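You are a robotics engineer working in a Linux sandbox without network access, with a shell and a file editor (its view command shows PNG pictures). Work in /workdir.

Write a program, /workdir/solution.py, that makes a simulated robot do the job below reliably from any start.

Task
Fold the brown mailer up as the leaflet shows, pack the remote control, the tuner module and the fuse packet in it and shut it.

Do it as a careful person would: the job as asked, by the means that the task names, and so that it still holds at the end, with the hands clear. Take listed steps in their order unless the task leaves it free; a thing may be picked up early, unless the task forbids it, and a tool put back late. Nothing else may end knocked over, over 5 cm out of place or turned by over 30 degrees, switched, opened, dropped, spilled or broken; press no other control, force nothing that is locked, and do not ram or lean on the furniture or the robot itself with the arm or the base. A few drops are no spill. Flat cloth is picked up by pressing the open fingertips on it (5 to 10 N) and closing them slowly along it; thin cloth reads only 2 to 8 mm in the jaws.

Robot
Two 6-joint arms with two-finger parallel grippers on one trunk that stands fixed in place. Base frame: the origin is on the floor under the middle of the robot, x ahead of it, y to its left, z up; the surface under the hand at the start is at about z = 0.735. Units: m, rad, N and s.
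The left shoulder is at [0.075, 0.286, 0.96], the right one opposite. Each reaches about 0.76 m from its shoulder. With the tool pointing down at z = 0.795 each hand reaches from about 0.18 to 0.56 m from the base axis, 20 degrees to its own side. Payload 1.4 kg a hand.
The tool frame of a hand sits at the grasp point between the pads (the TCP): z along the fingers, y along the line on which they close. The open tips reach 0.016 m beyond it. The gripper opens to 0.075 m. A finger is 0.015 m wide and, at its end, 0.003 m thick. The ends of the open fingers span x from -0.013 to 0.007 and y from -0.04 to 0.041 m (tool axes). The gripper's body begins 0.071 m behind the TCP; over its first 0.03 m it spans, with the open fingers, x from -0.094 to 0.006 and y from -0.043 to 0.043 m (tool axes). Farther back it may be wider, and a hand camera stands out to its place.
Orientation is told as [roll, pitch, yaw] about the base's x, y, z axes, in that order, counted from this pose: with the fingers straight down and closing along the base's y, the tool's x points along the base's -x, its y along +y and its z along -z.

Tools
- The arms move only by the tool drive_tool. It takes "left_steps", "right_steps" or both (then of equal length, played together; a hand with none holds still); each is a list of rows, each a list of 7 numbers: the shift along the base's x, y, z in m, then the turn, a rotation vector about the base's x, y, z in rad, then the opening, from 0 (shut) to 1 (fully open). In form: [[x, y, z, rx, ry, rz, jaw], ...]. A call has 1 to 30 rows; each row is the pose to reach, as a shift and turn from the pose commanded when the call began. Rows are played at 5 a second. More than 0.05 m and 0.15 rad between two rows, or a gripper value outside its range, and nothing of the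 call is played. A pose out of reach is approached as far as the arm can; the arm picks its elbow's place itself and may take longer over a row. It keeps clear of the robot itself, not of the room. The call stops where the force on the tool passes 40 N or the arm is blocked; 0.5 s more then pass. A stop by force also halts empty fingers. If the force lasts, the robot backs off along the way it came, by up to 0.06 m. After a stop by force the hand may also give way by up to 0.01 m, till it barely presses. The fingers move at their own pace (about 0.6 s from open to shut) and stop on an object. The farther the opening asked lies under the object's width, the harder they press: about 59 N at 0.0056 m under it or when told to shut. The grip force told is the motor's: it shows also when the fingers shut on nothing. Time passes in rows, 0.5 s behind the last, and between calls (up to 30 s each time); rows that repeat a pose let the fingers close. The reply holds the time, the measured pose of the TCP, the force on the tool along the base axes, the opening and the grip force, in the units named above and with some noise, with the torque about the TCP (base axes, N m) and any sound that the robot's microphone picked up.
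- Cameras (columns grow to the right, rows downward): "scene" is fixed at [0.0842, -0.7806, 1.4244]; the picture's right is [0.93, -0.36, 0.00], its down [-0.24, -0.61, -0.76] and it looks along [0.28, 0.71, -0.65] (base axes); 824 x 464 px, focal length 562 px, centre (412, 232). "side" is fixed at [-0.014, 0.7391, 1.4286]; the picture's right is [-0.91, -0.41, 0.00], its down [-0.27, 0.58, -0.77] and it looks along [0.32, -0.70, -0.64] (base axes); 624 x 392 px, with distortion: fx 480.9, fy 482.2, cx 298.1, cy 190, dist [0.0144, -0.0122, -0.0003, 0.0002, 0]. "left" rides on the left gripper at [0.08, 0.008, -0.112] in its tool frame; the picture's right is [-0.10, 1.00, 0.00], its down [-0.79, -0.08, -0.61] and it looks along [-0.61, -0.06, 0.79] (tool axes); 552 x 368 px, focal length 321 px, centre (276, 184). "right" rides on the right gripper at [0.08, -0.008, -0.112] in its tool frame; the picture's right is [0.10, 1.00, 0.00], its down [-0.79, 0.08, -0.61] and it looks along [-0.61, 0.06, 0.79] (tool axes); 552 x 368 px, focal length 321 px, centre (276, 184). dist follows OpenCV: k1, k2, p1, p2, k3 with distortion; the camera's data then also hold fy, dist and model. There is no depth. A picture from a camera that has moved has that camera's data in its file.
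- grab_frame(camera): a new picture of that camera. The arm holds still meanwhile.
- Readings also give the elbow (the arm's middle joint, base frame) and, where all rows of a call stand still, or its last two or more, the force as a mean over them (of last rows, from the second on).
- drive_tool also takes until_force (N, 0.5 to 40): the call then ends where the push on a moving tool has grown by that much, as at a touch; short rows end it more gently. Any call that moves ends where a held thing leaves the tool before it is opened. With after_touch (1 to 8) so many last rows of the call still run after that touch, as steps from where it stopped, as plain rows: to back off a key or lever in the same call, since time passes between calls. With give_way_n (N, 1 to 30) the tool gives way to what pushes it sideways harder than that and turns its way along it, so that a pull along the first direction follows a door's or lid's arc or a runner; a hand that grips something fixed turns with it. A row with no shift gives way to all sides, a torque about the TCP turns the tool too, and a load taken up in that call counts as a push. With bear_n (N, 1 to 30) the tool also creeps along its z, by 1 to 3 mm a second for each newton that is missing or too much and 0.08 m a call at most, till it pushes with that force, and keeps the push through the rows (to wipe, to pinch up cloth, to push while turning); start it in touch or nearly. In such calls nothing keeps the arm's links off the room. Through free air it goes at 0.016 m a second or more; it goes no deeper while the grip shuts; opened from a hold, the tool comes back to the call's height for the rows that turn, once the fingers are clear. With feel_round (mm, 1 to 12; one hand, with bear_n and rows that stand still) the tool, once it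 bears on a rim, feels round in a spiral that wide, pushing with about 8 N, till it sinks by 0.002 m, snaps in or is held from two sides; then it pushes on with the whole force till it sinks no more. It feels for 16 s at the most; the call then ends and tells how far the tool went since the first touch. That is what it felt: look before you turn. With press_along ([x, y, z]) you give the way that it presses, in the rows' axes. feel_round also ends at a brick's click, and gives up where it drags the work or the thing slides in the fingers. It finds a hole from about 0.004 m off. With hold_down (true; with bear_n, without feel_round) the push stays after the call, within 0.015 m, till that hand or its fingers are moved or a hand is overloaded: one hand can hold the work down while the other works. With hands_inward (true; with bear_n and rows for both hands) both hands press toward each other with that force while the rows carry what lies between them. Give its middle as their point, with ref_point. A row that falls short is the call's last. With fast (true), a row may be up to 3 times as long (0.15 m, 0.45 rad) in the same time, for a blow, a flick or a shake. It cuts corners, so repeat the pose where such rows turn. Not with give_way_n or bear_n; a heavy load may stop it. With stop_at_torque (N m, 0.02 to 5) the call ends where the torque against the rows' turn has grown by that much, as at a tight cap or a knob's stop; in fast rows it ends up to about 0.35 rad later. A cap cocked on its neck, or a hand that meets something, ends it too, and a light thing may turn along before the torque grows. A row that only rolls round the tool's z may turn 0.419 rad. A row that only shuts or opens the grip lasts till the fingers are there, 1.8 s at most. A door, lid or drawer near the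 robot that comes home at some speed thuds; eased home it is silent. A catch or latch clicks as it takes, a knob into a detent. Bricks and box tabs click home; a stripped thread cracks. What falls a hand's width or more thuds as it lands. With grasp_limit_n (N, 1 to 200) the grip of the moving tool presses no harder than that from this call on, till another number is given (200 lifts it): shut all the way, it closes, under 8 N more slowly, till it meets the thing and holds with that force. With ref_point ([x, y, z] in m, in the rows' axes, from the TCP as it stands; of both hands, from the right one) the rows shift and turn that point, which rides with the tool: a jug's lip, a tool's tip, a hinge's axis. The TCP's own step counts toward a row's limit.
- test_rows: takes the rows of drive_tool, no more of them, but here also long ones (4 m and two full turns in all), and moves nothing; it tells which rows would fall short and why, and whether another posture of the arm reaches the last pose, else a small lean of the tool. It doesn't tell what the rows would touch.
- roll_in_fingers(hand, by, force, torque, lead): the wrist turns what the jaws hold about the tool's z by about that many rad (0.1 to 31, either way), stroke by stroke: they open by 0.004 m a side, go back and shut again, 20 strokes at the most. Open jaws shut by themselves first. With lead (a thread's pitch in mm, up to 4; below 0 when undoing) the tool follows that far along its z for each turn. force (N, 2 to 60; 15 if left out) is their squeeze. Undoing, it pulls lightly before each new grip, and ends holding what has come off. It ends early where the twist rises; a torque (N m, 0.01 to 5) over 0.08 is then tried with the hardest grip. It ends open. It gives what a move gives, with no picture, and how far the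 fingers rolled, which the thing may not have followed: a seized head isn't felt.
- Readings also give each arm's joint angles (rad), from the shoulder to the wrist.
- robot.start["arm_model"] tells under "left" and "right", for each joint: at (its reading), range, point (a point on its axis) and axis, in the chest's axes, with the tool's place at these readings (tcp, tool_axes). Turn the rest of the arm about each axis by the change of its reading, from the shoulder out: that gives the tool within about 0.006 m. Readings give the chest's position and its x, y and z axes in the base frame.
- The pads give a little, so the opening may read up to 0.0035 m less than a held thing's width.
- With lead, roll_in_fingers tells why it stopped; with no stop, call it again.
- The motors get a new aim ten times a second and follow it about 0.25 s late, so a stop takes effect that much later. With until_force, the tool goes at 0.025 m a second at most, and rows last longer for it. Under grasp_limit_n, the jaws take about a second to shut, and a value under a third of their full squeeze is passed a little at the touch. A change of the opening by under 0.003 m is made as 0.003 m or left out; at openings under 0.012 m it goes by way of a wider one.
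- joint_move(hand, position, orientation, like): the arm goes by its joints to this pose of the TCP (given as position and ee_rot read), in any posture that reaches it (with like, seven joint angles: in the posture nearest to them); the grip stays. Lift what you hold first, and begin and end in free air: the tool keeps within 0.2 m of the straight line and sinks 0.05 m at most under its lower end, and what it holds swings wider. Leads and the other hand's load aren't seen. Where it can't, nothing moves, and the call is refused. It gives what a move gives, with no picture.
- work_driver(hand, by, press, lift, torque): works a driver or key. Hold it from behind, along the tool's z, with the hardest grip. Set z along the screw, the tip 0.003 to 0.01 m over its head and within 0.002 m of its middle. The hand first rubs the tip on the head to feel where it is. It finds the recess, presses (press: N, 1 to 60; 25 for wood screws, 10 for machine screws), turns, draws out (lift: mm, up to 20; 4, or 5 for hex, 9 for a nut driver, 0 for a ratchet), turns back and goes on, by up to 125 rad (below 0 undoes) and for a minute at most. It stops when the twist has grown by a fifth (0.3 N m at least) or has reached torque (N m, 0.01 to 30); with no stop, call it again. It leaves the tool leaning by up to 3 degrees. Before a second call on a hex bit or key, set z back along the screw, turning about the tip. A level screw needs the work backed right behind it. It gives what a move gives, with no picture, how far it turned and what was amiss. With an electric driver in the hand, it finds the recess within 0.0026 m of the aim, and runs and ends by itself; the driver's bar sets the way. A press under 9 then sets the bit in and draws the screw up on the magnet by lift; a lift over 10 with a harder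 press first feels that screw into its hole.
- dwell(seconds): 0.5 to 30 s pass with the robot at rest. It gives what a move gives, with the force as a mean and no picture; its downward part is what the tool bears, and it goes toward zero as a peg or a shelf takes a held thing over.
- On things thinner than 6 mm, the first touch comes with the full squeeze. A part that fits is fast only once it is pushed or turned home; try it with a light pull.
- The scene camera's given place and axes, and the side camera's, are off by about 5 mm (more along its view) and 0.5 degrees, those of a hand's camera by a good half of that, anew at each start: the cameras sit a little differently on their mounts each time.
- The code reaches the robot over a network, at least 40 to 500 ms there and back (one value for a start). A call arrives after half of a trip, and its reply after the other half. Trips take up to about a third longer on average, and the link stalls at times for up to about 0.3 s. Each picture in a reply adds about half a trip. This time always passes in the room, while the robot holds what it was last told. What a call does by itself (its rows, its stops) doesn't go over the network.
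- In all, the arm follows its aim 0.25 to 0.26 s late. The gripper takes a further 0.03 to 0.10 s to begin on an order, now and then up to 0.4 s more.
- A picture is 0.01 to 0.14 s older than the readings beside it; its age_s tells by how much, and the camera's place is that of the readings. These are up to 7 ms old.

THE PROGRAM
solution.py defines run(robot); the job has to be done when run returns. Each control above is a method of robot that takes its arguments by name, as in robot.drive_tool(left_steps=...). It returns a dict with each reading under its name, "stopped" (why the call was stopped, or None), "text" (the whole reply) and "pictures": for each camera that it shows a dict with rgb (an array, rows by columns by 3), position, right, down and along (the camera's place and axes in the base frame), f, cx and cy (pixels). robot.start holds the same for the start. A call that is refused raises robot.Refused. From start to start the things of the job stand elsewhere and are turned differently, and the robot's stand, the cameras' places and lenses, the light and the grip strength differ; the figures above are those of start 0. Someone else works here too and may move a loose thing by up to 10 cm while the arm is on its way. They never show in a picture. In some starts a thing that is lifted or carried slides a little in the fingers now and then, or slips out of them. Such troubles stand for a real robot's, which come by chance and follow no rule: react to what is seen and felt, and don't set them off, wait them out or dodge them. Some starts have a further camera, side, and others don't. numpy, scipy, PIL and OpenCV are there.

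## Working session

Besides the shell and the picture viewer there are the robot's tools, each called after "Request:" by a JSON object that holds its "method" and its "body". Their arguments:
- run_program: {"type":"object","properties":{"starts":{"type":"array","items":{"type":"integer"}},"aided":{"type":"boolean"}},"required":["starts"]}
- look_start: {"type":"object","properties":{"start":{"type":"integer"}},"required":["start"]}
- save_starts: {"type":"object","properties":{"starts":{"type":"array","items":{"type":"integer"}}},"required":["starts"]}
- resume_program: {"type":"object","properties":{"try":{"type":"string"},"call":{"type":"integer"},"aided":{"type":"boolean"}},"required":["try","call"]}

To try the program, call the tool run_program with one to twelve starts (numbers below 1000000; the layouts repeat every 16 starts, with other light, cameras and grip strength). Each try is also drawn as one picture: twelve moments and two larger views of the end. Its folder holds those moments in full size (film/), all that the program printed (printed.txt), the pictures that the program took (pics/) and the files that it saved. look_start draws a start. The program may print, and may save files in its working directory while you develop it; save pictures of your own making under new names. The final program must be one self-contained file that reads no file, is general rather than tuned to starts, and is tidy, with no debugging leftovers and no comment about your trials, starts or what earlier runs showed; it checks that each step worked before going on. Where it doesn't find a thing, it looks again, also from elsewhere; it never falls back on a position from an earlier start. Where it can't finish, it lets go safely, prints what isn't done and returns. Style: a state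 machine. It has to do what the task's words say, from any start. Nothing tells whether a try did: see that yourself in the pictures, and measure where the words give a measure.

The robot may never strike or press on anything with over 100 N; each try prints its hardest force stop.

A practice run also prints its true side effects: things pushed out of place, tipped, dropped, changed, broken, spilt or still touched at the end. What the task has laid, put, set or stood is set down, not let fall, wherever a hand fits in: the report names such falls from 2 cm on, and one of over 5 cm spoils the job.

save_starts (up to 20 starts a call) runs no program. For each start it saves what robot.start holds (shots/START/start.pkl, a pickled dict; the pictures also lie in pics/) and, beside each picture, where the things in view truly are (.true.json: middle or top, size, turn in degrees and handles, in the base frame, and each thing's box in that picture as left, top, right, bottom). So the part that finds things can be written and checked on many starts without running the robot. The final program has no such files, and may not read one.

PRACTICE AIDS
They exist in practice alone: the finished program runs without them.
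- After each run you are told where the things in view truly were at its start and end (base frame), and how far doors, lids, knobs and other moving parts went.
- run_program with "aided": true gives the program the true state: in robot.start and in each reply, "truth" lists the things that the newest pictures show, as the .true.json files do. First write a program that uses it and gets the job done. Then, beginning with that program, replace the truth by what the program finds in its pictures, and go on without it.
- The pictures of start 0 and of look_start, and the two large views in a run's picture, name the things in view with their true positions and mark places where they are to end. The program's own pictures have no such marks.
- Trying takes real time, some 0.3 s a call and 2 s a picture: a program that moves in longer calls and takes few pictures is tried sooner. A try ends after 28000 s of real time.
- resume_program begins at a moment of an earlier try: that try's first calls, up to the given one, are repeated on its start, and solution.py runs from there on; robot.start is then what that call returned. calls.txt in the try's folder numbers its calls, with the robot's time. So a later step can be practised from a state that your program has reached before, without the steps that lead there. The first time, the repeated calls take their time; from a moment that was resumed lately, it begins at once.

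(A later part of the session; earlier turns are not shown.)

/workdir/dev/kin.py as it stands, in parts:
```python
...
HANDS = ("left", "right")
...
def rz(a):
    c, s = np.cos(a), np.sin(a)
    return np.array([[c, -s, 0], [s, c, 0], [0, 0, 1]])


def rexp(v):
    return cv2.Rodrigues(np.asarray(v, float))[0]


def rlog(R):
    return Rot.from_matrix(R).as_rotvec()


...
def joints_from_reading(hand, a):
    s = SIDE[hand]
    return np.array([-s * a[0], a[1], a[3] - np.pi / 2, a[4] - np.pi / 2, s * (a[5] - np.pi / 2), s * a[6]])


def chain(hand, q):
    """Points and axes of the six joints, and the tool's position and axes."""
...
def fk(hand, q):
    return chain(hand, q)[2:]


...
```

Request:
{"method": "run_program", "body": {"starts": [0,8], "aided": true}}

```text
start 0: the program ran to its end; ended at 362 s after 128 calls; force stops 0; side effects: none; picture: runs/003_start0/film.png
truly, at the start (base frame, m): brown mailer middle [0.317, -0.02, 0.747], turned -90.0 degrees; remote control middle [0.418, 0.393, 0.754], turned 67.0 degrees; brown mailer inside top [0.321, -0.02, 0.749], turned -90.0 degrees; tuner module middle [0.506, -0.393, 0.754], turned 96.0 degrees; fuse packet middle [0.272, -0.408, 0.754], turned -114.0 degrees; brown mailer left front ear middle [0.226, 0.1, 0.747], turned to -0.0 degrees (shut 90.0, open 0.0); brown mailer left outer wall middle [0.317, 0.114, 0.747], turned to 0.0 degrees (shut 90.0, open 0.0); brown mailer left wall top middle [0.317, 0.153, 0.747], turned to -0.0 degrees (shut 90.0, open 0.0); brown mailer front wall middle [0.225, -0.02, 0.747], turned to 0.0 degrees (shut 90.0, open 0.0); brown mailer left inner wall middle [0.317, 0.191, 0.747], turned to -0.0 degrees (shut 90.0, open 0.0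); brown mailer right inner wall middle [0.317, -0.231, 0.747], turned to -0.0 degrees (shut 90.0, open 0.0); brown mailer left back ear middle [0.408, 0.1, 0.747], turned to 0.0 degrees (shut 90.0, open 0.0); brown mailer right wall top middle [0.317, -0.193, 0.747], turned to -0.0 degrees (shut 90.0, open 0.0); brown mailer right outer wall middle [0.317, -0.154, 0.747], turned to 0.0 degrees (shut 90.0, open 0.0); black work board middle [0.397, -0.02, 0.74], turned -90.0 degrees; brown mailer back wall middle [0.409, -0.02, 0.747], turned to -0.0 degrees (shut 90.0, open 0.0)
truly, at the end (base frame, m): brown mailer middle [0.317, -0.02, 0.747], turned -90.0 degrees; remote control middle [0.418, 0.393, 0.754], turned 67.0 degrees; brown mailer inside top [0.321, -0.02, 0.749], turned -90.0 degrees; tuner module middle [0.506, -0.393, 0.754], turned 96.0 degrees; fuse packet middle [0.272, -0.408, 0.754], turned -114.0 degrees; brown mailer right inner wall middle [0.317, -0.231, 0.747], turned to -0.0 degrees (shut 90.0, open 0.0); brown mailer right wall top middle [0.317, -0.193, 0.747], turned to -0.0 degrees (shut 90.0, open 0.0); brown mailer left inner wall middle [0.317, 0.191, 0.747], turned to -0.0 degrees (shut 90.0, open 0.0); brown mailer right outer wall middle [0.317, -0.154, 0.747], turned to 0.0 degrees (shut 90.0, open 0.0); brown mailer left wall top middle [0.317, 0.153, 0.747], turned to -0.0 degrees (shut 90.0, open 0.0); brown mailer right front ear middle [0.226, -0.14, 0.747], turned to -0.0 degrees (shut 90.0, open 0.0); brown mailer left outer wall middle [0.317, 0.114, 0.747], turned to 0.0 degrees (shut 90.0, open 0.0); brown mailer right back ear middle [0.408, -0.14, 0.747], turned to 0.0 degrees (shut 90.0, open 0.0); brown mailer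 left front ear middle [0.226, 0.1, 0.747], turned to -0.0 degrees (shut 90.0, open 0.0); brown mailer left back ear middle [0.408, 0.1, 0.747], turned to 0.0 degrees (shut 90.0, open 0.0); brown mailer right lid wing middle [0.499, -0.134, 0.747], turned to 0.0 degrees (shut 90.0, open 0.0)
truly, parts that move: brown mailer left front ear turns from 90 (shut) to 0 (open) degrees: -0 at the start, -0 to -0 on the way, -0 at the end; brown mailer left outer wall turns from 90 (shut) to 0 (open) degrees: 0 at the start, 0 to 0 on the way, 0 at the end; brown mailer left wall top turns from 90 (shut) to 0 (open) degrees: -0 at the start, -0 to -0 on the way, -0 at the end; brown mailer front wall turns from 90 (shut) to 0 (open) degrees: 0 at the start, 0 to 0 on the way, 0 at the end; brown mailer left inner wall turns from 90 (shut) to 0 (open) degrees: -0 at the start, -0 to -0 on the way, -0 at the end; brown mailer right inner wall turns from 90 (shut) to 0 (open) degrees: -0 at the start, -0 to -0 on the way, -0 at the end; brown mailer left back ear turns from 90 (shut) to 0 (open) degrees: 0 at the start, 0 to 0 on the way, 0 at the end; brown mailer right wall top turns from 90 (shut) to 0 (open) degrees: -0 at the start, -0 to -0 on the way, -0 at the end
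t: 1.3
left_position: [0.2815, 0.2993, 0.9806]
left_ee_rot: [0.017, 0.015, 0.045]
left_contact_force: [1.2, -0.6, 0.9]
left_moment: [0.02, 0.02, 0.04]
left_finger_gap: 0.075
left_gripper_force: 0.1
left_joint angles: [0.005, -0.01, 0.0, 1.836, 1.332, 1.587, 0.051]
left_elbow: [0.0771, 0.3001, 1.224]
right_position: [0.3199, -0.2334, 1.025]
right_ee_rot: [0.017, -0.011, 0.005]
right_contact_force: [0.6, -1.3, -0.8]
right_moment: [0.03, 0.02, 0.03]
right_finger_gap: 0.075
right_gripper_force: 0.0
right_joint angles: [0.208, 0.15, 0.0, 1.482, 1.496, 1.555, 0.202]
right_elbow: [0.1179, -0.2879, 1.2209]
chest position: [0.0, 0.0002, 0.96]
chest axes: [[1.0, 0.0001, 0.0], [-0.0001, 1.0, 0.0], [0.0, 0.0, 1.0]]
t: 2.5
left_position: [0.281, 0.3013, 0.98]
left_ee_rot: [0.018, 0.019, 0.014]
left_contact_force: [2.4, 0.6, 0.4]
left_moment: [0.04, 0.06, 0.04]
left_finger_gap: 0.075
left_gripper_force: 0.0
left_joint angles: [0.003, -0.01, 0.0, 1.84, 1.332, 1.587, 0.017]
left_elbow: [0.0771, 0.3001, 1.224]
right_position: [0.275, -0.2962, 0.9822]
right_ee_rot: [0.007, 0.044, -0.026]
right_contact_force: [2.2, 1.1, 0.6]
right_moment: [0.0, 0.08, -0.02]
right_finger_gap: 0.075
right_gripper_force: 0.0
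right_joint angles: [0.005, -0.01, 0.0, 1.836, 1.36, 1.562, 0.031]
right_elbow: [0.077, -0.3001, 1.2241]
chest position: [0.0, 0.0002, 0.96]
chest axes: [[1.0, 0.0, 0.0], [0.0, 1.0, 0.0], [0.0, 0.0, 1.0]]

start 8: the program ran to its end; ended at 381 s after 136 calls; force stops 0; side effects: none; picture: runs/003_start8/film.png
truly, at the start (base frame, m): brown mailer middle [0.36, 0.005, 0.747], turned -90.0 degrees; remote control middle [0.419, 0.387, 0.754], turned -159.0 degrees; brown mailer inside top [0.364, 0.005, 0.749], turned -90.0 degrees; tuner module middle [0.575, -0.282, 0.754], turned 179.0 degrees; fuse packet middle [0.358, -0.346, 0.754], turned -142.0 degrees; brown mailer left front ear middle [0.269, 0.124, 0.747], turned to -0.0 degrees (shut 90.0, open 0.0); brown mailer right front ear middle [0.271, -0.116, 0.747], turned to -0.0 degrees (shut 90.0, open 0.0); brown mailer right wall top middle [0.362, -0.168, 0.747], turned to -0.0 degrees (shut 90.0, open 0.0); brown mailer right outer wall middle [0.361, -0.129, 0.747], turned to 0.0 degrees (shut 90.0, open 0.0); brown mailer right inner wall middle [0.362, -0.206, 0.747], turned to -0.0 degrees (shut 90.0, open 0.0); brown mailer front wall middle [0.269, 0.004, 0.747], turned to 0.0 degrees (shut 90.0, open 0.0); brown mailer left outer wall middle [0.359, 0.139, 0.747], turned to 0.0 degrees (shut 90.0, open 0.0); brown mailer left wall top middle [0.359, 0.178, 0.747], turned to -0.0 degrees (shut 90.0, open 0.0); brown mailer left inner wall middle [0.359, 0.216, 0.747], turned to -0.0 degrees (shut 90.0, open 0.0); brown mailer right back ear middle [0.452, -0.115, 0.747], turned to 0.0 degrees (shut 90.0, open 0.0); brown mailer left back ear middle [0.45, 0.125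, 0.747], turned to 0.0 degrees (shut 90.0, open 0.0)
truly, at the end (base frame, m): brown mailer middle [0.36, 0.005, 0.747], turned -90.0 degrees; remote control middle [0.419, 0.387, 0.754], turned -159.0 degrees; brown mailer inside top [0.364, 0.005, 0.749], turned -90.0 degrees; tuner module middle [0.575, -0.282, 0.754], turned 179.0 degrees; fuse packet middle [0.358, -0.346, 0.754], turned -142.0 degrees; brown mailer right inner wall middle [0.362, -0.206, 0.747], turned to -0.0 degrees (shut 90.0, open 0.0); brown mailer left inner wall middle [0.359, 0.216, 0.747], turned to -0.0 degrees (shut 90.0, open 0.0); brown mailer right wall top middle [0.362, -0.168, 0.747], turned to -0.0 degrees (shut 90.0, open 0.0); brown mailer left wall top middle [0.359, 0.178, 0.747], turned to -0.0 degrees (shut 90.0, open 0.0); brown mailer right front ear middle [0.271, -0.116, 0.747], turned to -0.0 degrees (shut 90.0, open 0.0); brown mailer left front ear middle [0.269, 0.124, 0.747], turned to -0.0 degrees (shut 90.0, open 0.0); brown mailer left outer wall middle [0.359, 0.139, 0.747], turned to 0.0 degrees (shut 90.0, open 0.0); brown mailer right outer wall middle [0.361, -0.129, 0.747], turned to 0.0 degrees (shut 90.0, open 0.0); brown mailer left back ear middle [0.45, 0.125, 0.747], turned to 0.0 degrees (shut 90.0, open 0.0); brown mailer right back ear middle [0.452, -0.115, 0.747], turned to 0.0 degrees (shut 90.0, open 0.0); brown mailer front wall middle [0.269, 0.004, 0.747], turned to 0.0 degrees (shut 90.0, open 0.0)
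truly, parts that move: brown mailer left front ear turns from 90 (shut) to 0 (open) degrees: -0 at the start, -0 to -0 on the way, -0 at the end; brown mailer right front ear turns from 90 (shut) to 0 (open) degrees: -0 at the start, -0 to -0 on the way, -0 at the end; brown mailer right wall top turns from 90 (shut) to 0 (open) degrees: -0 at the start, -0 to -0 on the way, -0 at the end; brown mailer right outer wall turns from 90 (shut) to 0 (open) degrees: 0 at the start, 0 to 0 on the way, 0 at the end; brown mailer right inner wall turns from 90 (shut) to 0 (open) degrees: -0 at the start, -0 to -0 on the way, -0 at the end; brown mailer front wall turns from 90 (shut) to 0 (open) degrees: 0 at the start, 0 to 0 on the way, 0 at the end; brown mailer left outer wall turns from 90 (shut) to 0 (open) degrees: 0 at the start, 0 to 0 on the way, 0 at the end; brown mailer left wall top turns from 90 (shut) to 0 (open) degrees: -0 at the start, -0 to -0 on the way, -0 at the end
t: 1.3
left_position: [0.2781, 0.2987, 0.9805]
left_ee_rot: [0.011, 0.033, 0.047]
left_contact_force: [2.4, -0.3, 1.0]
left_moment: [0.0, 0.07, -0.01]
left_finger_gap: 0.075
left_gripper_force: 0.0
left_joint angles: [0.003, -0.009, 0.0, 1.838, 1.346, 1.58, 0.049]
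left_elbow: [0.078, 0.3002, 1.2241]
right_position: [0.2857, -0.1671, 1.0126]
right_ee_rot: [0.0, 0.019, 0.01]
right_contact_force: [0.4, 0.2, -1.0]
right_moment: [-0.02, -0.01, -0.01]
right_finger_gap: 0.075
right_gripper_force: 0.0
right_joint angles: [0.454, 0.131, 0.0, 1.56, 1.468, 1.562, 0.445]
right_elbow: [0.109, -0.2759, 1.222]
chest position: [-0.0, 0.0, 0.9599]
chest axes: [[1.0, 0.0001, 0.0], [-0.0001, 1.0, 0.0], [0.0, 0.0, 1.0]]
t: 2.4
left_position: [0.28, 0.3008, 0.9802]
left_ee_rot: [0.011, 0.024, 0.016]
left_contact_force: [2.9, -0.6, 2.1]
left_moment: [0.02, 0.02, 0.04]
left_finger_gap: 0.075
left_gripper_force: 0.0
left_joint angles: [0.0, -0.009, 0.0, 1.84, 1.335, 1.58, 0.017]
left_elbow: [0.078, 0.3002, 1.2241]
right_position: [0.2769, -0.2972, 0.9812]
right_ee_rot: [-0.002, 0.036, -0.04]
right_contact_force: [2.0, 0.4, 0.6]
right_moment: [0.04, 0.04, -0.02]
right_finger_gap: 0.075
right_gripper_force: 0.1
right_joint angles: [0.003, -0.01, 0.0, 1.838, 1.349, 1.571, 0.044]
right_elbow: [0.0769, -0.3, 1.2241]
chest position: [-0.0, 0.0, 0.9599]
chest axes: [[1.0, -0.0001, 0.0], [0.0001, 1.0, 0.0], [0.0, 0.0, 1.0]]
```

```bash
cd /workdir/dev && python3 - <<'E'
from kin import *
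import pickle
np.set_printoptions(precision=3,suppress=True,linewidth=150)
for s in (0,8):
  L=pickle.load(open(f'../runs/003_start{s}/log.pkl','rb'))
  for h in HANDS:
    E=[];E2=[]
    for l in L:
        if l.get('h')!=h: continue
        d=l['q'][h]-l['q0'][h]
        e=joints_from_reading(h,l['r'][h+'_joint angles'])-l['q'][h]
        e2=joints_from_reading(h,l['r2'][h+'_joint angles'])-l['q'][h] if h+'_joint angles' in l['r2'] else e
        E.append(np.where(abs(d)>.1,-e*np.sign(d),np.nan));E2.append(np.where(abs(d)>.1,-e2*np.sign(d),np.nan))
    print(s,h,np.nanmean(E,0),np.nanstd(E,0),'|',np.nanmean(E2,0),np.nanstd(E2,0))
print(L[0]['r2'].keys())
L=pickle.load(open(f'../runs/003_start0/log.pkl','rb'))
ims=[l['pic']['rgb'][...,::-1] for l in L if 'pic' in l][16:28]
cv2.imwrite('../v.png',cv2.resize(np.vstack([np.hstack(ims[i*4:i*4+4]) for i in range(3)]),None,fx=.75,fy=.75,interpolation=cv2.INTER_AREA))
ims=[(255*(l['scene']['rgb'][:330,200:620,::-1]/255)**.6).astype('u1') for l in L if 'scene' in l][:8]
cv2.imwrite('../v2.png',np.vstack([np.hstack(ims[i*4:i*4+4]) for i in range(2)]))
E
```

```text
0 left [0.007 0.031 0.021 0.022 0.025 0.022] [0.002 0.004 0.005 0.004 0.003 0.005] | [0.007 0.031 0.021 0.022 0.025 0.022] [0.002 0.004 0.005 0.004 0.003 0.005]
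0 right [0.009 0.025 0.019 0.028 0.019 0.022] [0.001 0.005 0.005 0.004 0.003 0.004] | [0.009 0.025 0.019 0.028 0.019 0.022] [0.001 0.005 0.005 0.004 0.003 0.004]
8 left [0.007 0.034 0.022 0.026 0.02  0.026] [0.002 0.005 0.006 0.004 0.003 0.005] | [0.007 0.034 0.022 0.026 0.02  0.026] [0.002 0.005 0.006 0.004 0.003 0.005]
8 right [0.007 0.027 0.019 0.023 0.02  0.021] [0.002 0.004 0.007 0.005 0.003 0.006] | [0.007 0.027 0.019 0.023 0.02  0.021] [0.002 0.004 0.007 0.005 0.003 0.006]
dict_keys(['stopped', 'text', 'taken'])
```

View /workdir/v.png

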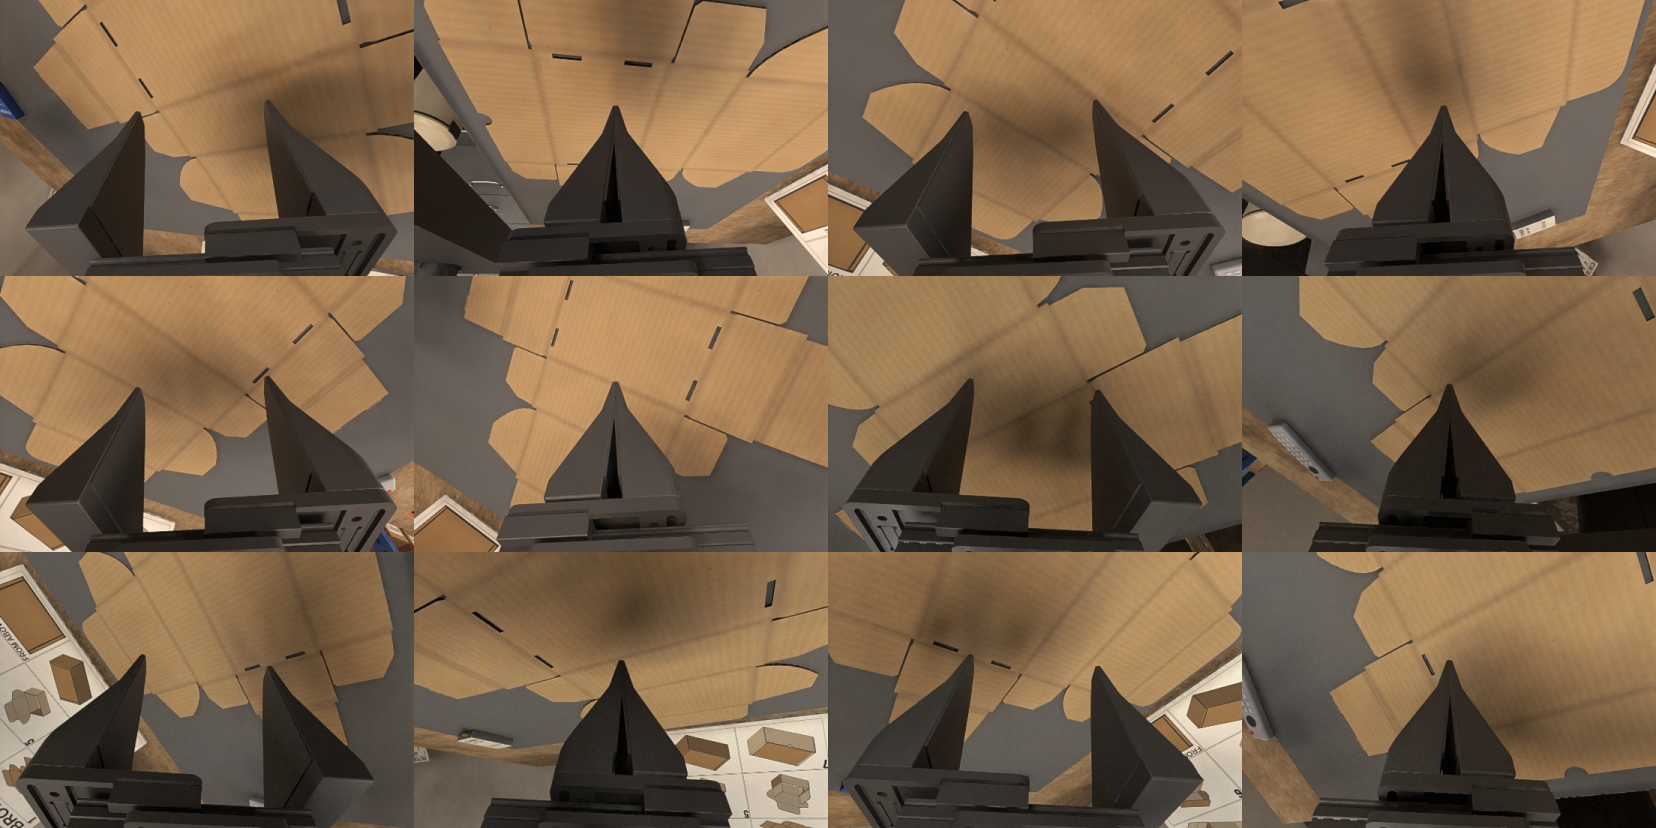

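View /workdir/v2.png

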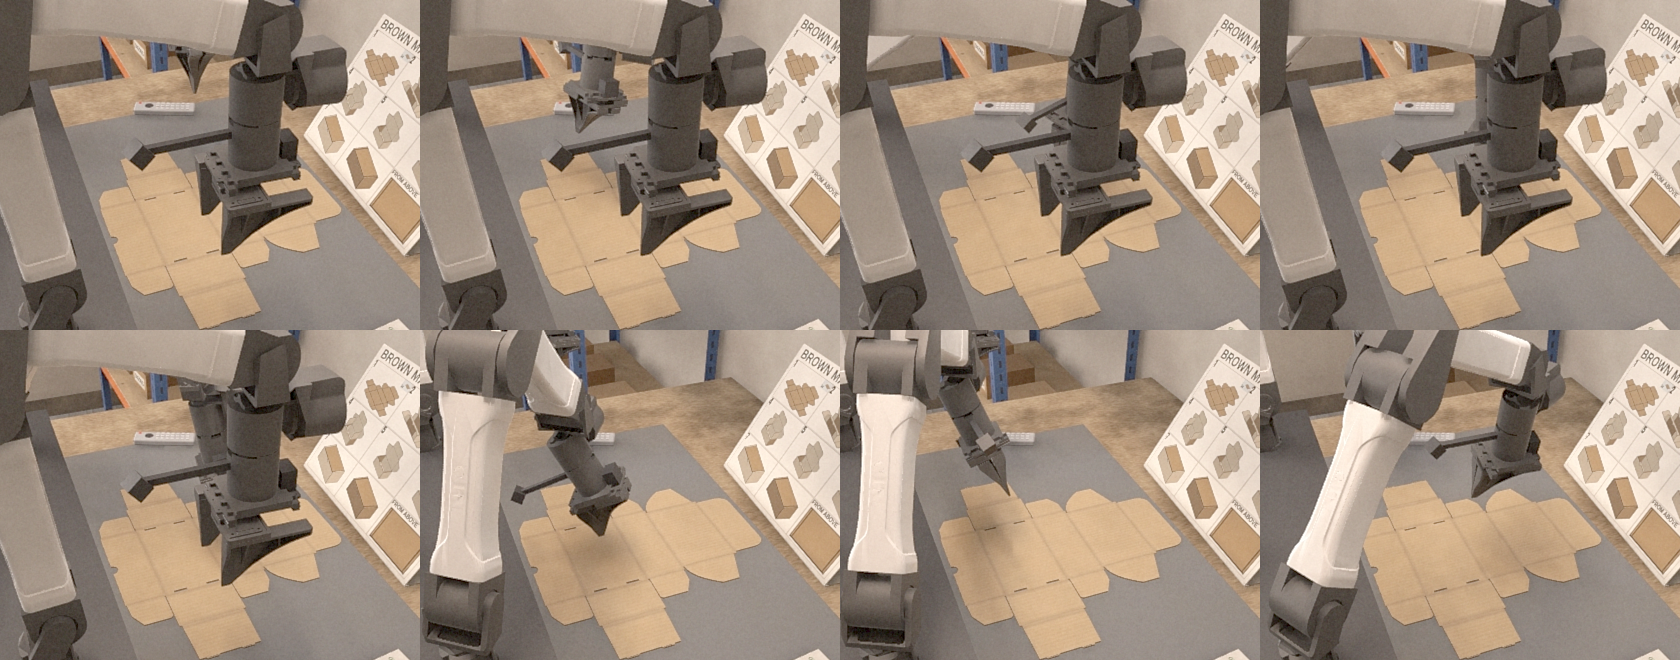

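```bash
cd /workdir/dev && ls -l --time-style=full-iso ../runs/003_start*/log.pkl ../runs/003_start*/pics/00[04]_left.png | cut -c30-; cat > fit0.py <<'E'
from kin import *
import pickle
from scipy.optimize import least_squares
from scipy.ndimage import map_coordinates, gaussian_filter1d
np.set_printoptions(precision=3,suppress=True,linewidth=170)
HALF=np.array([(-127,11),(-127,95),(-124,95),(-124,122),(-110,146),(-62,146),(-59,143),(-59,98),(-57,98),(-57,169),(-53,169),(-53,176),(-50,245),(50,245),(53,176),(53,169),(57,169),(57,98),(59,98),(59,143),(62,146),(110,146),(124,122),(124,95),(127,95),(128,89),(131,102),(137,115),(155,135),(180,149),(205,149),(231,87),(237,87),(237,83),(283,83),(295,78),(301,65),(301,0)])*1e-3
def samples(HALF,step=0.004):
    P=[];N=[]
    for s in(1,-1):
        H=HALF*[1,s]
        for a,b in zip(H[:-1],H[1:]):
            L=np.linalg.norm(b-a)
            if L<0.008: continue
            t=(b-a)/L;n=np.array([-t[1],t[0]])*s
            for u in np.arange(0.003,L-0.002,step):
                p=a+t*u
                if 0.056<abs(p[0])<0.0605 and abs(p[1])<0.152: continue
                P.append([*p,0.003]);N.append([*n,0])
    return np.array(P),np.array(N)
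def brown(rgb):
    f=cv2.GaussianBlur(rgb.astype('f4'),(0,0),0.7)
    return f[...,0]-f[...,2]
def proj(pic,C,R,P):
    X=(P-C)@R
    return X[:,:2]/X[:,2:]*pic['f']+[pic['cx']-.5,pic['cy']-.5],X[:,2]
def camR(pic):
    U,_,V=np.linalg.svd(np.array([pic['right'],pic['down'],pic['along']]).T);return U@V
def fit(pic,C,R,mask,HALF=HALF,ranges=(40,30,20,12,8,5,3,3)):
    P0,N=samples(HALF);B=brown(pic['rgb'])
    H,W=B.shape
    for rg in ranges:
        P=P0.copy()
        uv,z=proj(pic,C,R,P);T=np.cross(N,[0,0,1.]);t=proj(pic,C,R,P+T*1e-4)[0]-uv;n=t[:,::-1]*[1,-1];n/=np.linalg.norm(n,axis=1)[:,None]
        n*=np.sign(((proj(pic,C,R,P+N*1e-4)[0]-uv)*n).sum(1))[:,None]
        ok=(z>0.02)&(uv[:,0]>3)&(uv[:,0]<W-4)&(uv[:,1]>3)&(uv[:,1]<H-4)
        P,uv,n=P[ok],uv[ok],n[ok]
        s=np.arange(-rg-1,rg+1.01,.25)
        X=uv[:,None]+n[:,None]*s[:,None]
        v=map_coordinates(B,[X[...,1],X[...,0]],order=1,mode='nearest');m=map_coordinates(mask,[X[...,1],X[...,0]],order=0,cval=1)
        g=-gaussian_filter1d(v,2.5,axis=1,order=1)*4*(m==0)
        k=(g*np.exp(-.3*(s/rg)**2)).argmax(1);i=np.arange(len(k));ok=(g[i,k]>6)&(abs(s[k])<rg)&(m[:,len(s)//2]==0)
        tgt=X[i,k][ok];P=P[ok];n=n[ok]
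        if len(P)<20: return C,R,9,0
        f=lambda x:((proj(pic,C+x[:3],rexp(x[3:])@R,P)[0]-tgt)*n).sum(1)
        r=least_squares(lambda x:np.r_[f(x),x[:3]*rg*30,x[3:]*rg*3],np.zeros(6),loss='cauchy',f_scale=rg/6,x_scale=.01)
        C=C+r.x[:3];R=rexp(r.x[3:])@R
    return C,R,np.median(abs(f(np.zeros(6)))),len(P)
if __name__=='__main__':
  out=[]
  for s,c,yaw in((0,[.317,-.02,.746],0),(8,[.3605,.005,.746],0.0075)):
    L=[l for l in pickle.load(open(f'../runs/003_start{s}/log.pkl','rb')) if 'pic' in l]
    for h in HANDS:
      for j in (0,1):
        S=[l for l in L if l['h']==h and (l['r'][h+'_finger_gap']>.03)==j]
        mask=(np.percentile([l['pic']['rgb'][...,0] for l in S],80,axis=0)<92).astype('u1')
        mask=cv2.dilate(cv2.morphologyEx(mask,cv2.MORPH_CLOSE,np.ones((15,15))),np.ones((9,9)))
        for l in S:
            pic=l['pic'];C0=rz(-yaw)@(pic['position']-c);R0=rz(-yaw)@camR(pic)
            C,R,e,n=fit(pic,C0,R0,mask)
            out.append(dict(s=s,h=h,l=l,C=C,R=R,e=e,n=n,mask=mask,c=c,yaw=yaw))
            if s==0 and j==0: print(s,h,(C-C0)*1e3,np.degrees(rlog(R@R0.T)),round(e,2),n)
  pickle.dump(out,open('fit0.pkl','wb'))
E
python3 fit0.py; cat > mosaic.py <<'E'
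from fit0 import *
out=pickle.load(open('fit0.pkl','rb'))
sc=4000
xs=np.arange(-0.135,0.31,1/sc);ys=np.arange(0,0.26,1/sc)
X,Y=np.meshgrid(xs,ys);acc=np.zeros(X.shape+(3,));W=np.zeros(X.shape)
for o in out:
    if o['e']>0.7 or o['n']<80: continue
    for s in(1,-1):
        P=np.stack([X,Y*s,0*X+.003],-1).reshape(-1,3)
        uv,z=proj(o['l']['pic'],o['C'],o['R'],P);uv=uv.reshape(X.shape+(2,)).astype('f4')
        d=np.linalg.norm(P-o['C'],axis=1)
        w=cv2.remap(1-o['mask'],uv,None,cv2.INTER_NEAREST)*((o['C'][2]/d)**6/d**3*(z>0)).reshape(X.shape)
        acc+=cv2.remap(o['l']['pic']['rgb'],uv,None,cv2.INTER_LINEAR,borderMode=cv2.BORDER_REPLICATE)*w[...,None];W+=w
im=(acc/W[...,None]).astype('u1')[...,::-1].copy();cv2.imwrite('mos.png',im)
for x in range(-130,310,10):
    for y in range(0,260,10): cv2.circle(im,(int((x+135)*4),y*4),1,(255,0,0),-1)
    if x%20==0: cv2.putText(im,str(x),(int((x+135)*4)-12,1035),0,.4,(255,255,255))
for y in range(0,260,10): cv2.putText(im,str(y),(0,y*4+4),0,.4,(255,255,255))
cv2.polylines(im,[((HALF+[.135,0])*sc).round().astype('i4')],False,(0,255,0))
cv2.imwrite('../v.png',im)
E
python3 mosaic.py
```

```text
4821 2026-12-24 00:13:17.096965075 +0000 ../runs/003_start0/log.pkl
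9114 1970-01-01 00:00:00.000000000 +0000 ../runs/003_start0/pics/000_left.png
4696 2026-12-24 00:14:01.784967211 +0000 ../runs/003_start8/log.pkl
9607 1970-01-01 00:00:00.000000000 +0000 ../runs/003_start8/pics/000_left.png
0 left [ 7.969  3.875 -1.229] [ 1.271  1.62  -0.478] 0.22 120
0 left [ 3.832 -2.052 -2.733] [ 1.027  1.568 -0.488] 0.22 195
0 left [ 1.16  11.215 -6.544] [ 0.18   1.778 -1.002] 0.25 152
0 left [ 5.133  2.22  -3.673] [0.805 1.614 0.069] 0.24 173
0 left [ 7.455  7.181 -5.203] [ 0.543  1.262 -0.414] 0.29 207
0 left [ 5.219 10.347 -2.001] [ 0.519  1.484 -0.194] 0.21 121
0 left [ 3.538  2.203 -5.069] [ 0.982  1.71  -0.297] 0.22 169
0 left [ 2.598  0.151 -3.427] [ 1.38   1.484 -0.51 ] 0.26 110
0 left [ 4.619  3.695 -3.404] [ 1.078  1.582 -0.17 ] 0.25 173
0 left [ 5.168  2.224 -3.415] [ 2.177  1.589 -0.136] 0.24 116
0 left [ 3.663  5.918 -4.489] [-0.013  0.771 -0.239] 0.24 159
0 right [-6.577 -1.598  0.773] [-0.505 -1.187 -2.25 ] 0.22 118
0 right [-2.159  8.444 -3.184] [ 0.932 -1.937 -1.614] 0.25 158
0 right [-7.294 -2.781 -1.414] [ 0.718 -1.005 -2.632] 0.24 107
0 right [-10.691   3.364  -5.963] [ 0.584 -2.195 -2.125] 0.23 146
0 right [-5.992  6.147 -3.058] [-1.43  -1.656 -1.495] 0.46 198
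0 right [-9.104  8.579 -5.696] [-0.881 -1.924 -2.058] 0.29 172
0 right [-4.62   6.381 -5.048] [ 1.045 -1.939 -1.653] 0.45 157
0 right [-2.428 -0.697  0.145] [ 0.498 -1.116 -1.432] 0.06 95
0 right [-9.881  2.435  1.687] [-0.694 -2.047 -1.918] 0.24 160
0 right [-5.099  3.942 -6.357] [-1.007 -1.967 -1.275] 0.46 188
0 right [-7.33   7.655 -4.566] [-0.75  -2.091 -1.799] 0.3 192
```

View /workdir/v.png

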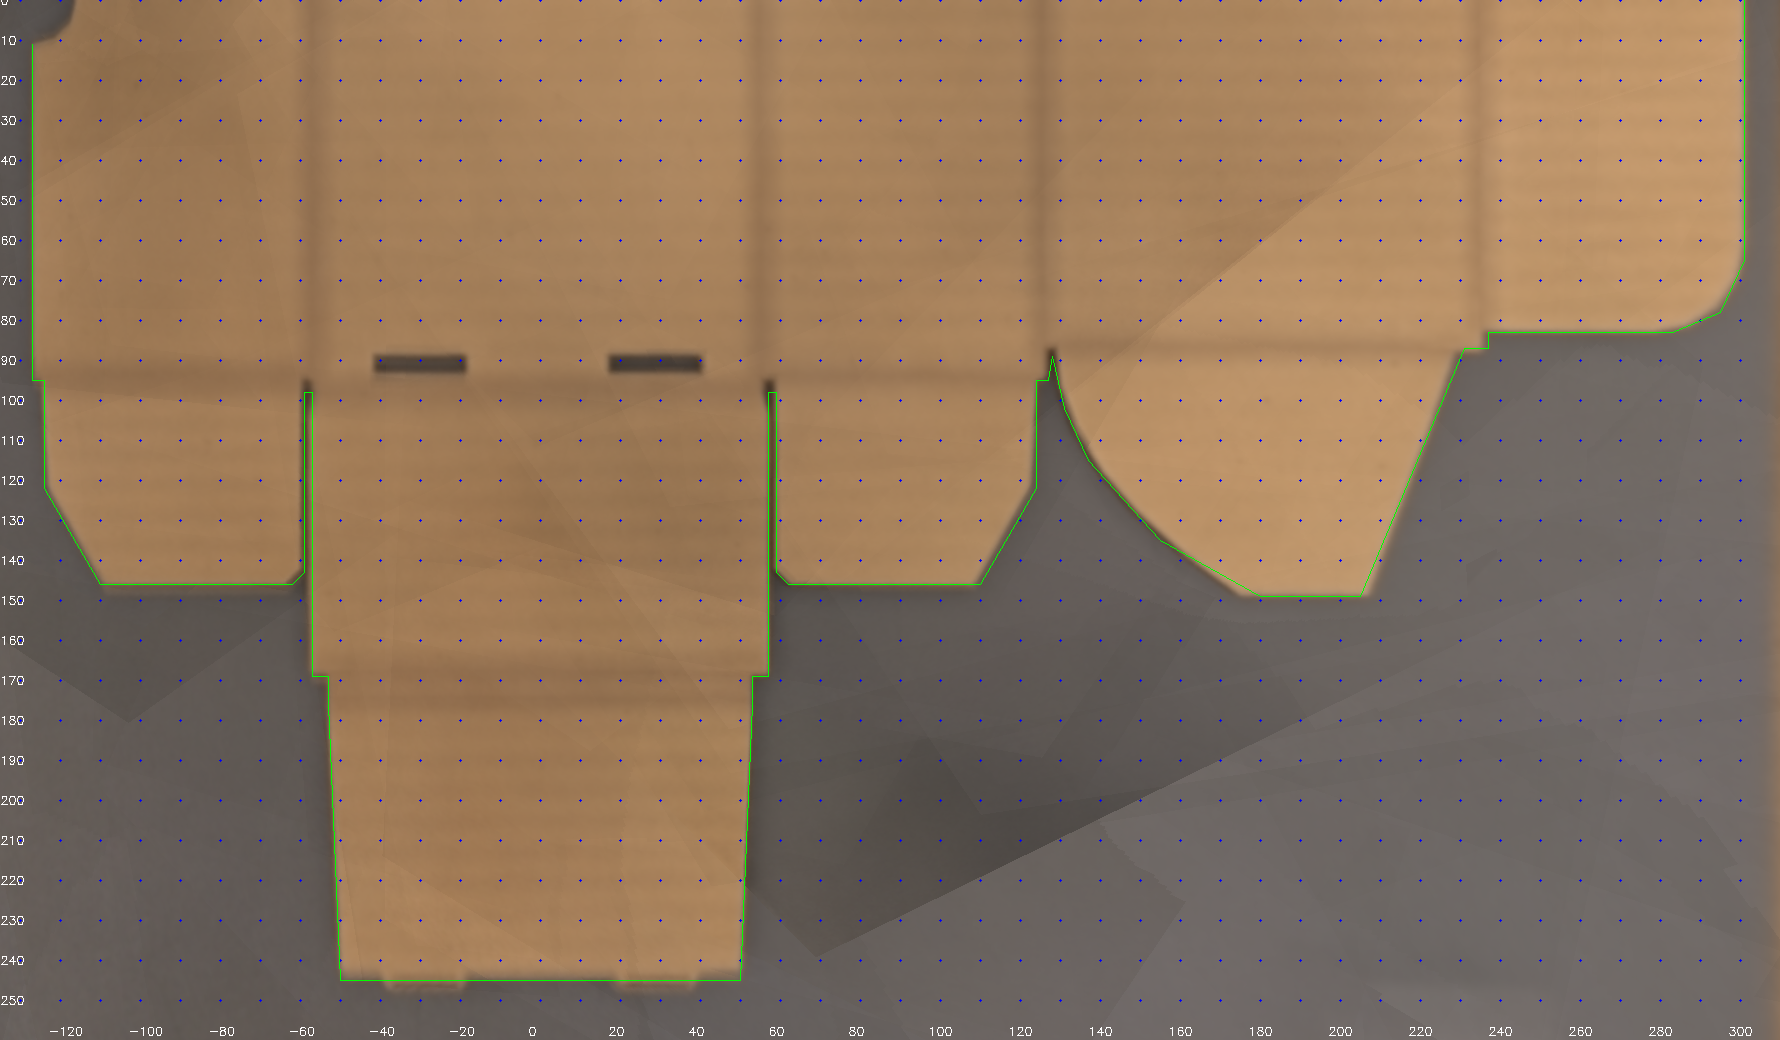

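```bash
cd /workdir/dev && cat > ba.py <<'E'
from fit0 import *
out=pickle.load(open('fit0.pkl','rb'))
H2=np.array([(-127,11),(-127,95),(-124,95),(-124,122),(-110,146),(-62,146),(-59,143),(-59,98),(-56.5,98),(-56.5,169),(-52.5,169),(-52.5,176),(-50,244),(-39,244),(-38,247.5),(-20,247.5),(-19,244),(19,244),(20,247.5),(38,247.5),(39,244),(50,244),(52.5,176),(52.5,169),(56.5,169),(56.5,98),(59,98),(59,143),(62,146),(110,146),(124,122),(124,95),(127,95),(129,87),(131.5,102),(138,115),(155,135),(176,149),(207,149),(230,87),(237,87),(237,83),(283,83),(295,78),(301,65),(301,0)])*1e-3
import fit0
def collect(o,H):
    pic=o['l']['pic'];C,R=o['C'],o['R'];B=brown(pic['rgb']);res=[]
    for s in(1,-1):
      for k,(a,b) in enumerate(zip(H[:-1],H[1:])):
        P,N=samples(np.array([a,b]))
        if len(P)==0: continue
        P,N=(P[:len(P)//2],N[:len(P)//2]) if s==1 else (P[len(P)//2:],N[len(P)//2:])
        d=np.arange(-3,3.01,.1)*1e-3
        X=(P[:,None]+N[:,None]*d[:,None]);uv,z=proj(pic,C,R,X.reshape(-1,3));uv=uv.reshape(len(P),-1,2)
        v=map_coordinates(B,[uv[...,1],uv[...,0]],order=1,mode='nearest');m=map_coordinates(o['mask'],[uv[...,1],uv[...,0]],order=0,cval=1).max(1)
        g=np.clip(-gaussian_filter1d(v,2,axis=1,order=1),0,None)**3
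        ok=(m==0)&(v[:,0]-v[:,-1]>30)&(z.reshape(len(P),-1)[:,0]>0)&(np.linalg.norm(P-C,axis=1)<.4)
        for i in np.where(ok)[0]: res.append((k,(g[i]*d).sum()/g[i].sum()*1e3,(C-P[i])@N[i]/C[2]))
    return res
for o in out: o['C'],o['R'],o['e'],o['n']=fit(o['l']['pic'],o['C'],o['R'],o['mask'],H2,(3,2,2))
res=np.array(sum([collect(o,H2) for o in out if o['e']<.4],[]))
for k in np.unique(res[:,0]).astype(int):
    r=res[res[:,0]==k];print(H2[k]*1e3,H2[k+1]*1e3,len(r),'%.2f %.2f'%(np.median(r[:,1]),r[:,1].std()),end=' | ')
print();print([round(np.median(res[(res[:,2]>a)&(res[:,2]<a+.4),1]),2) for a in np.arange(-1.6,1,.4)])
pickle.dump(out,open('fit1.pkl','wb'))
E
python3 ba.py; cat > em.py <<'E'
from fit0 import *
out=pickle.load(open('fit1.pkl','rb'))
def grav(h,q):
    P,A,p,R=chain(h,q)
    ms=[(1.47,(P[1]+P[2])/2,1),(0.98,(P[2]+P[3])/2,2),(0.47,.3*P[3]+.7*P[4],3),(0.40,P[4]+R[:,2]*.035,4),(0.5,P[4]+R[:,2]*.08,5)]
    return np.array([sum(np.cross(c-P[j],[0,0,-9.81*m])@A[j] for m,c,k in ms if k>=j) for j in range(6)])
for s in(0,8):
 for h in HANDS:
  S=[o for o in out if o['s']==s and o['h']==h and o['e']<.35 and o['n']>100]
  D=[]
  for o in S:
    r=o['l']['r'];pic=o['l']['pic'];q=joints_from_reading(h,r[h+'_joint angles']);p,R=fk(h,q)
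    D.append((q,R.T@(pic['position']-p),R.T@camR(pic),rz(o['yaw'])@o['C']+o['c'],rz(o['yaw'])@o['R'],grav(h,q),np.sign(o['l']['q'][h]-o['l']['q0'][h])))
  def f(x,use):
    x=x*use;E=[]
    for q,c,Rc,C,R,g,sg in D:
        p,Rt=fk(h,q+x[:6]+x[12:18]*g+x[18:24]*sg+x[24:30]*np.tanh(g/.05)+x[30:36]*q)
        Rp=Rt@rexp(x[9:12])@Rc;Cp=p+Rt@(c+x[6:9])+x[36:39]
        E.append(np.r_[(Cp+Rp[:,2]*.17-C-R[:,2]*.17)*1e3,np.degrees(rlog(Rp@R.T))*3])
    return np.array(E)
  for name,idx in(('off',range(12)),('off+g',range(18)),('off+g+dir',range(24)),('off+g+gsign',[*range(18),*range(24,30)]),('off+g+scale',[*range(18),*range(30,36)]),('all',range(39))):
    use=np.zeros(39);use[list(idx)]=1
    r=least_squares(lambda x:np.r_[f(x,use).ravel(),x*20,x[6:9]*200,x[9:12]*100,x[36:]*500],np.zeros(39),x_scale=.01,loss='soft_l1')
    print(s,h,len(D),name,np.sqrt((f(r.x,use)**2).mean(0)).round(2))
  print((r.x*1e3).round(1)[:36].reshape(6,6),r.x[36:]*1e3)
print(np.mean([d[1] for d in D],0),np.mean([d[2] for d in D],0).round(4).tolist())
E
python3 em.py
```

```text
[-127.   11.] [-127.   95.] 1161 0.01 0.13 | [-124.   95.] [-124.  122.] 256 0.07 0.50 | [-124.  122.] [-110.  146.] 187 -0.76 0.45 | [-110.  146.] [-62. 146.] 431 0.15 0.64 | [-56.5  98. ] [-56.5 169. ] 164 0.91 0.54 | [-52.5 176. ] [-50. 244.] 341 0.28 0.54 | [-50. 244.] [-39. 244.] 24 -0.29 0.43 | [-38.  247.5] [-20.  247.5] 41 -0.98 0.25 | [-19. 244.] [ 19. 244.] 141 -0.03 0.22 | [ 20.  247.5] [ 38.  247.5] 70 -0.65 0.27 | [ 39. 244.] [ 50. 244.] 40 0.20 0.49 | [ 50. 244.] [ 52.5 176. ] 575 0.09 0.50 | [ 56.5 169. ] [56.5 98. ] 231 0.53 0.45 | [ 62. 146.] [110. 146.] 819 0.34 0.43 | [110. 146.] [124. 122.] 503 -0.74 0.45 | [124. 122.] [124.  95.] 568 -0.36 0.53 | [127.  95.] [129.  87.] 1 -0.26 0.00 | [129.  87.] [131.5 102.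 ] 204 0.21 0.44 | [131.5 102. ] [138. 115.] 271 -0.05 0.38 | [138. 115.] [155. 135.] 433 -0.19 0.44 | [155. 135.] [176. 149.] 339 -0.28 0.50 | [176. 149.] [207. 149.] 306 -0.11 0.26 | [207. 149.] [230.  87.] 757 0.13 0.29 | [237.  83.] [283.  83.] 387 -0.11 0.26 | [283.  83.] [295.  78.] 43 -0.31 0.25 | [295.  78.] [301.  65.] 50 -0.24 0.37 | [301.  65.] [301.   0.] 206 0.07 0.17 | 
[np.float64(0.04), np.float64(0.04), np.float64(-0.02), np.float64(0.03), np.float64(-0.01), np.float64(0.05), np.float64(0.19)]
0 left 20 off [1.56 2.11 1.61 1.11 1.08 0.88]
0 left 20 off+g [1.19 1.91 1.28 1.24 0.71 0.87]
0 left 20 off+g+dir [1.1  1.65 1.08 1.24 0.71 0.69]
0 left 20 off+g+gsign [1.22 1.91 1.25 1.23 0.7  0.86]
0 left 20 off+g+scale [0.92 1.37 1.05 1.26 0.7  0.97]
0 left 20 all [0.87 1.23 0.92 1.18 0.68 0.78]
[[  2.6  -6.3   0.3  32.1  -4.9 -18.5]
 [ -3.4   2.3  -0.4   0.    2.2  -0.3]
 [ -0.    6.   -1.7   6.2   7.4  -0. ]
 [ -1.9   0.9   1.9  -2.3  -0.7  -1.1]
 [ -0.   -6.3   0.3   2.1   0.1  -0. ]
 [-12.8 -48.3  -0.3   6.1   1.   -0.2]] [ 2.606 -0.068 -2.696]
0 right 19 off [1.22 1.66 1.19 0.78 1.31 1.03]
0 right 19 off+g [1.11 1.58 1.12 0.93 1.21 1.04]
0 right 19 off+g+dir [1.01 1.33 1.23 0.91 1.11 0.92]
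0 right 19 off+g+gsign [1.05 1.54 1.07 0.9  1.22 1.01]
0 right 19 off+g+scale [1.11 1.29 1.14 0.84 1.13 1.  ]
0 right 19 all [0.65 0.99 1.07 0.5  0.86 0.81]
[[  6.9  -2.5  13.1 -32.3 -29.2 -38.5]
 [ -0.6   0.2  -2.7  -2.3   4.1   1.2]
 [  0.    0.3  -2.5   8.    2.7  -0. ]
 [ -2.7  -2.3  -2.2  -2.2  -1.9  -0.5]
 [  0.   -2.5  13.1   2.9  -0.1   0. ]
 [ -1.1  -9.   -9.2   1.8   2.5  -0.9]] [-5.304  1.201 -3.301]
8 left 20 off [2.79 3.25 2.67 1.31 1.2  1.06]
8 left 20 off+g [1.52 2.89 1.79 1.73 1.45 1.06]
8 left 20 off+g+dir [1.3  2.54 1.9  1.6  1.13 1.19]
8 left 20 off+g+gsign [1.52 2.81 1.8  1.69 1.48 1.05]
8 left 20 off+g+scale [1.33 1.94 1.56 1.59 1.24 1.56]
8 left 20 all [1.14 1.39 1.25 1.34 0.61 1.  ]
[[  6.6  -0.2   1.3  46.6 -19.4 -29.9]
 [  2.1   2.   -3.4   2.1  -0.9  -0.1]
 [ -0.    1.3   2.3  -0.9  -1.    0. ]
 [ -2.5  -1.3  -0.6  -2.7  -1.8  -0.8]
 [  0.   -0.2   1.3   2.2   0.1   0. ]
 [ -6.8 -14.4  -5.   -3.7  -1.2  -0.6]] [12.499 -0.647 -1.291]
8 right 20 off [2.89 4.18 4.81 1.9  1.97 1.5 ]
8 right 20 off+g [1.45 3.32 1.69 3.26 1.58 1.48]
8 right 20 off+g+dir [1.53 3.28 1.63 3.23 1.44 1.3 ]
8 right 20 off+g+gsign [1.4  3.33 1.67 3.23 1.64 1.49]
8 right 20 off+g+scale [1.71 2.87 1.74 2.93 1.66 1.32]
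8 right 20 all [0.77 1.23 1.09 0.84 0.38 1.03]
[[   7.7   -7.9    6.7 -107.3  -14.8   23.6]
 [  -5.     2.6    4.9   -0.4   -0.3   -2.1]
 [   0.     3.9   -2.4   -3.6   -5.8    0. ]
 [  -2.6   -1.    -1.3    0.9   -1.9    0.4]
 [   0.    -7.9    6.7    2.2    1.4    0. ]
 [ -10.6  -31.2   -8.1  -11.6   -6.    -2.3]] [-25.858   1.084  -0.883]
[ 0.08  -0.007 -0.112] [[0.0982, -0.7875, -0.6085], [0.9951, 0.0779, 0.0599], [0.0002, -0.6114, 0.7913]]
```

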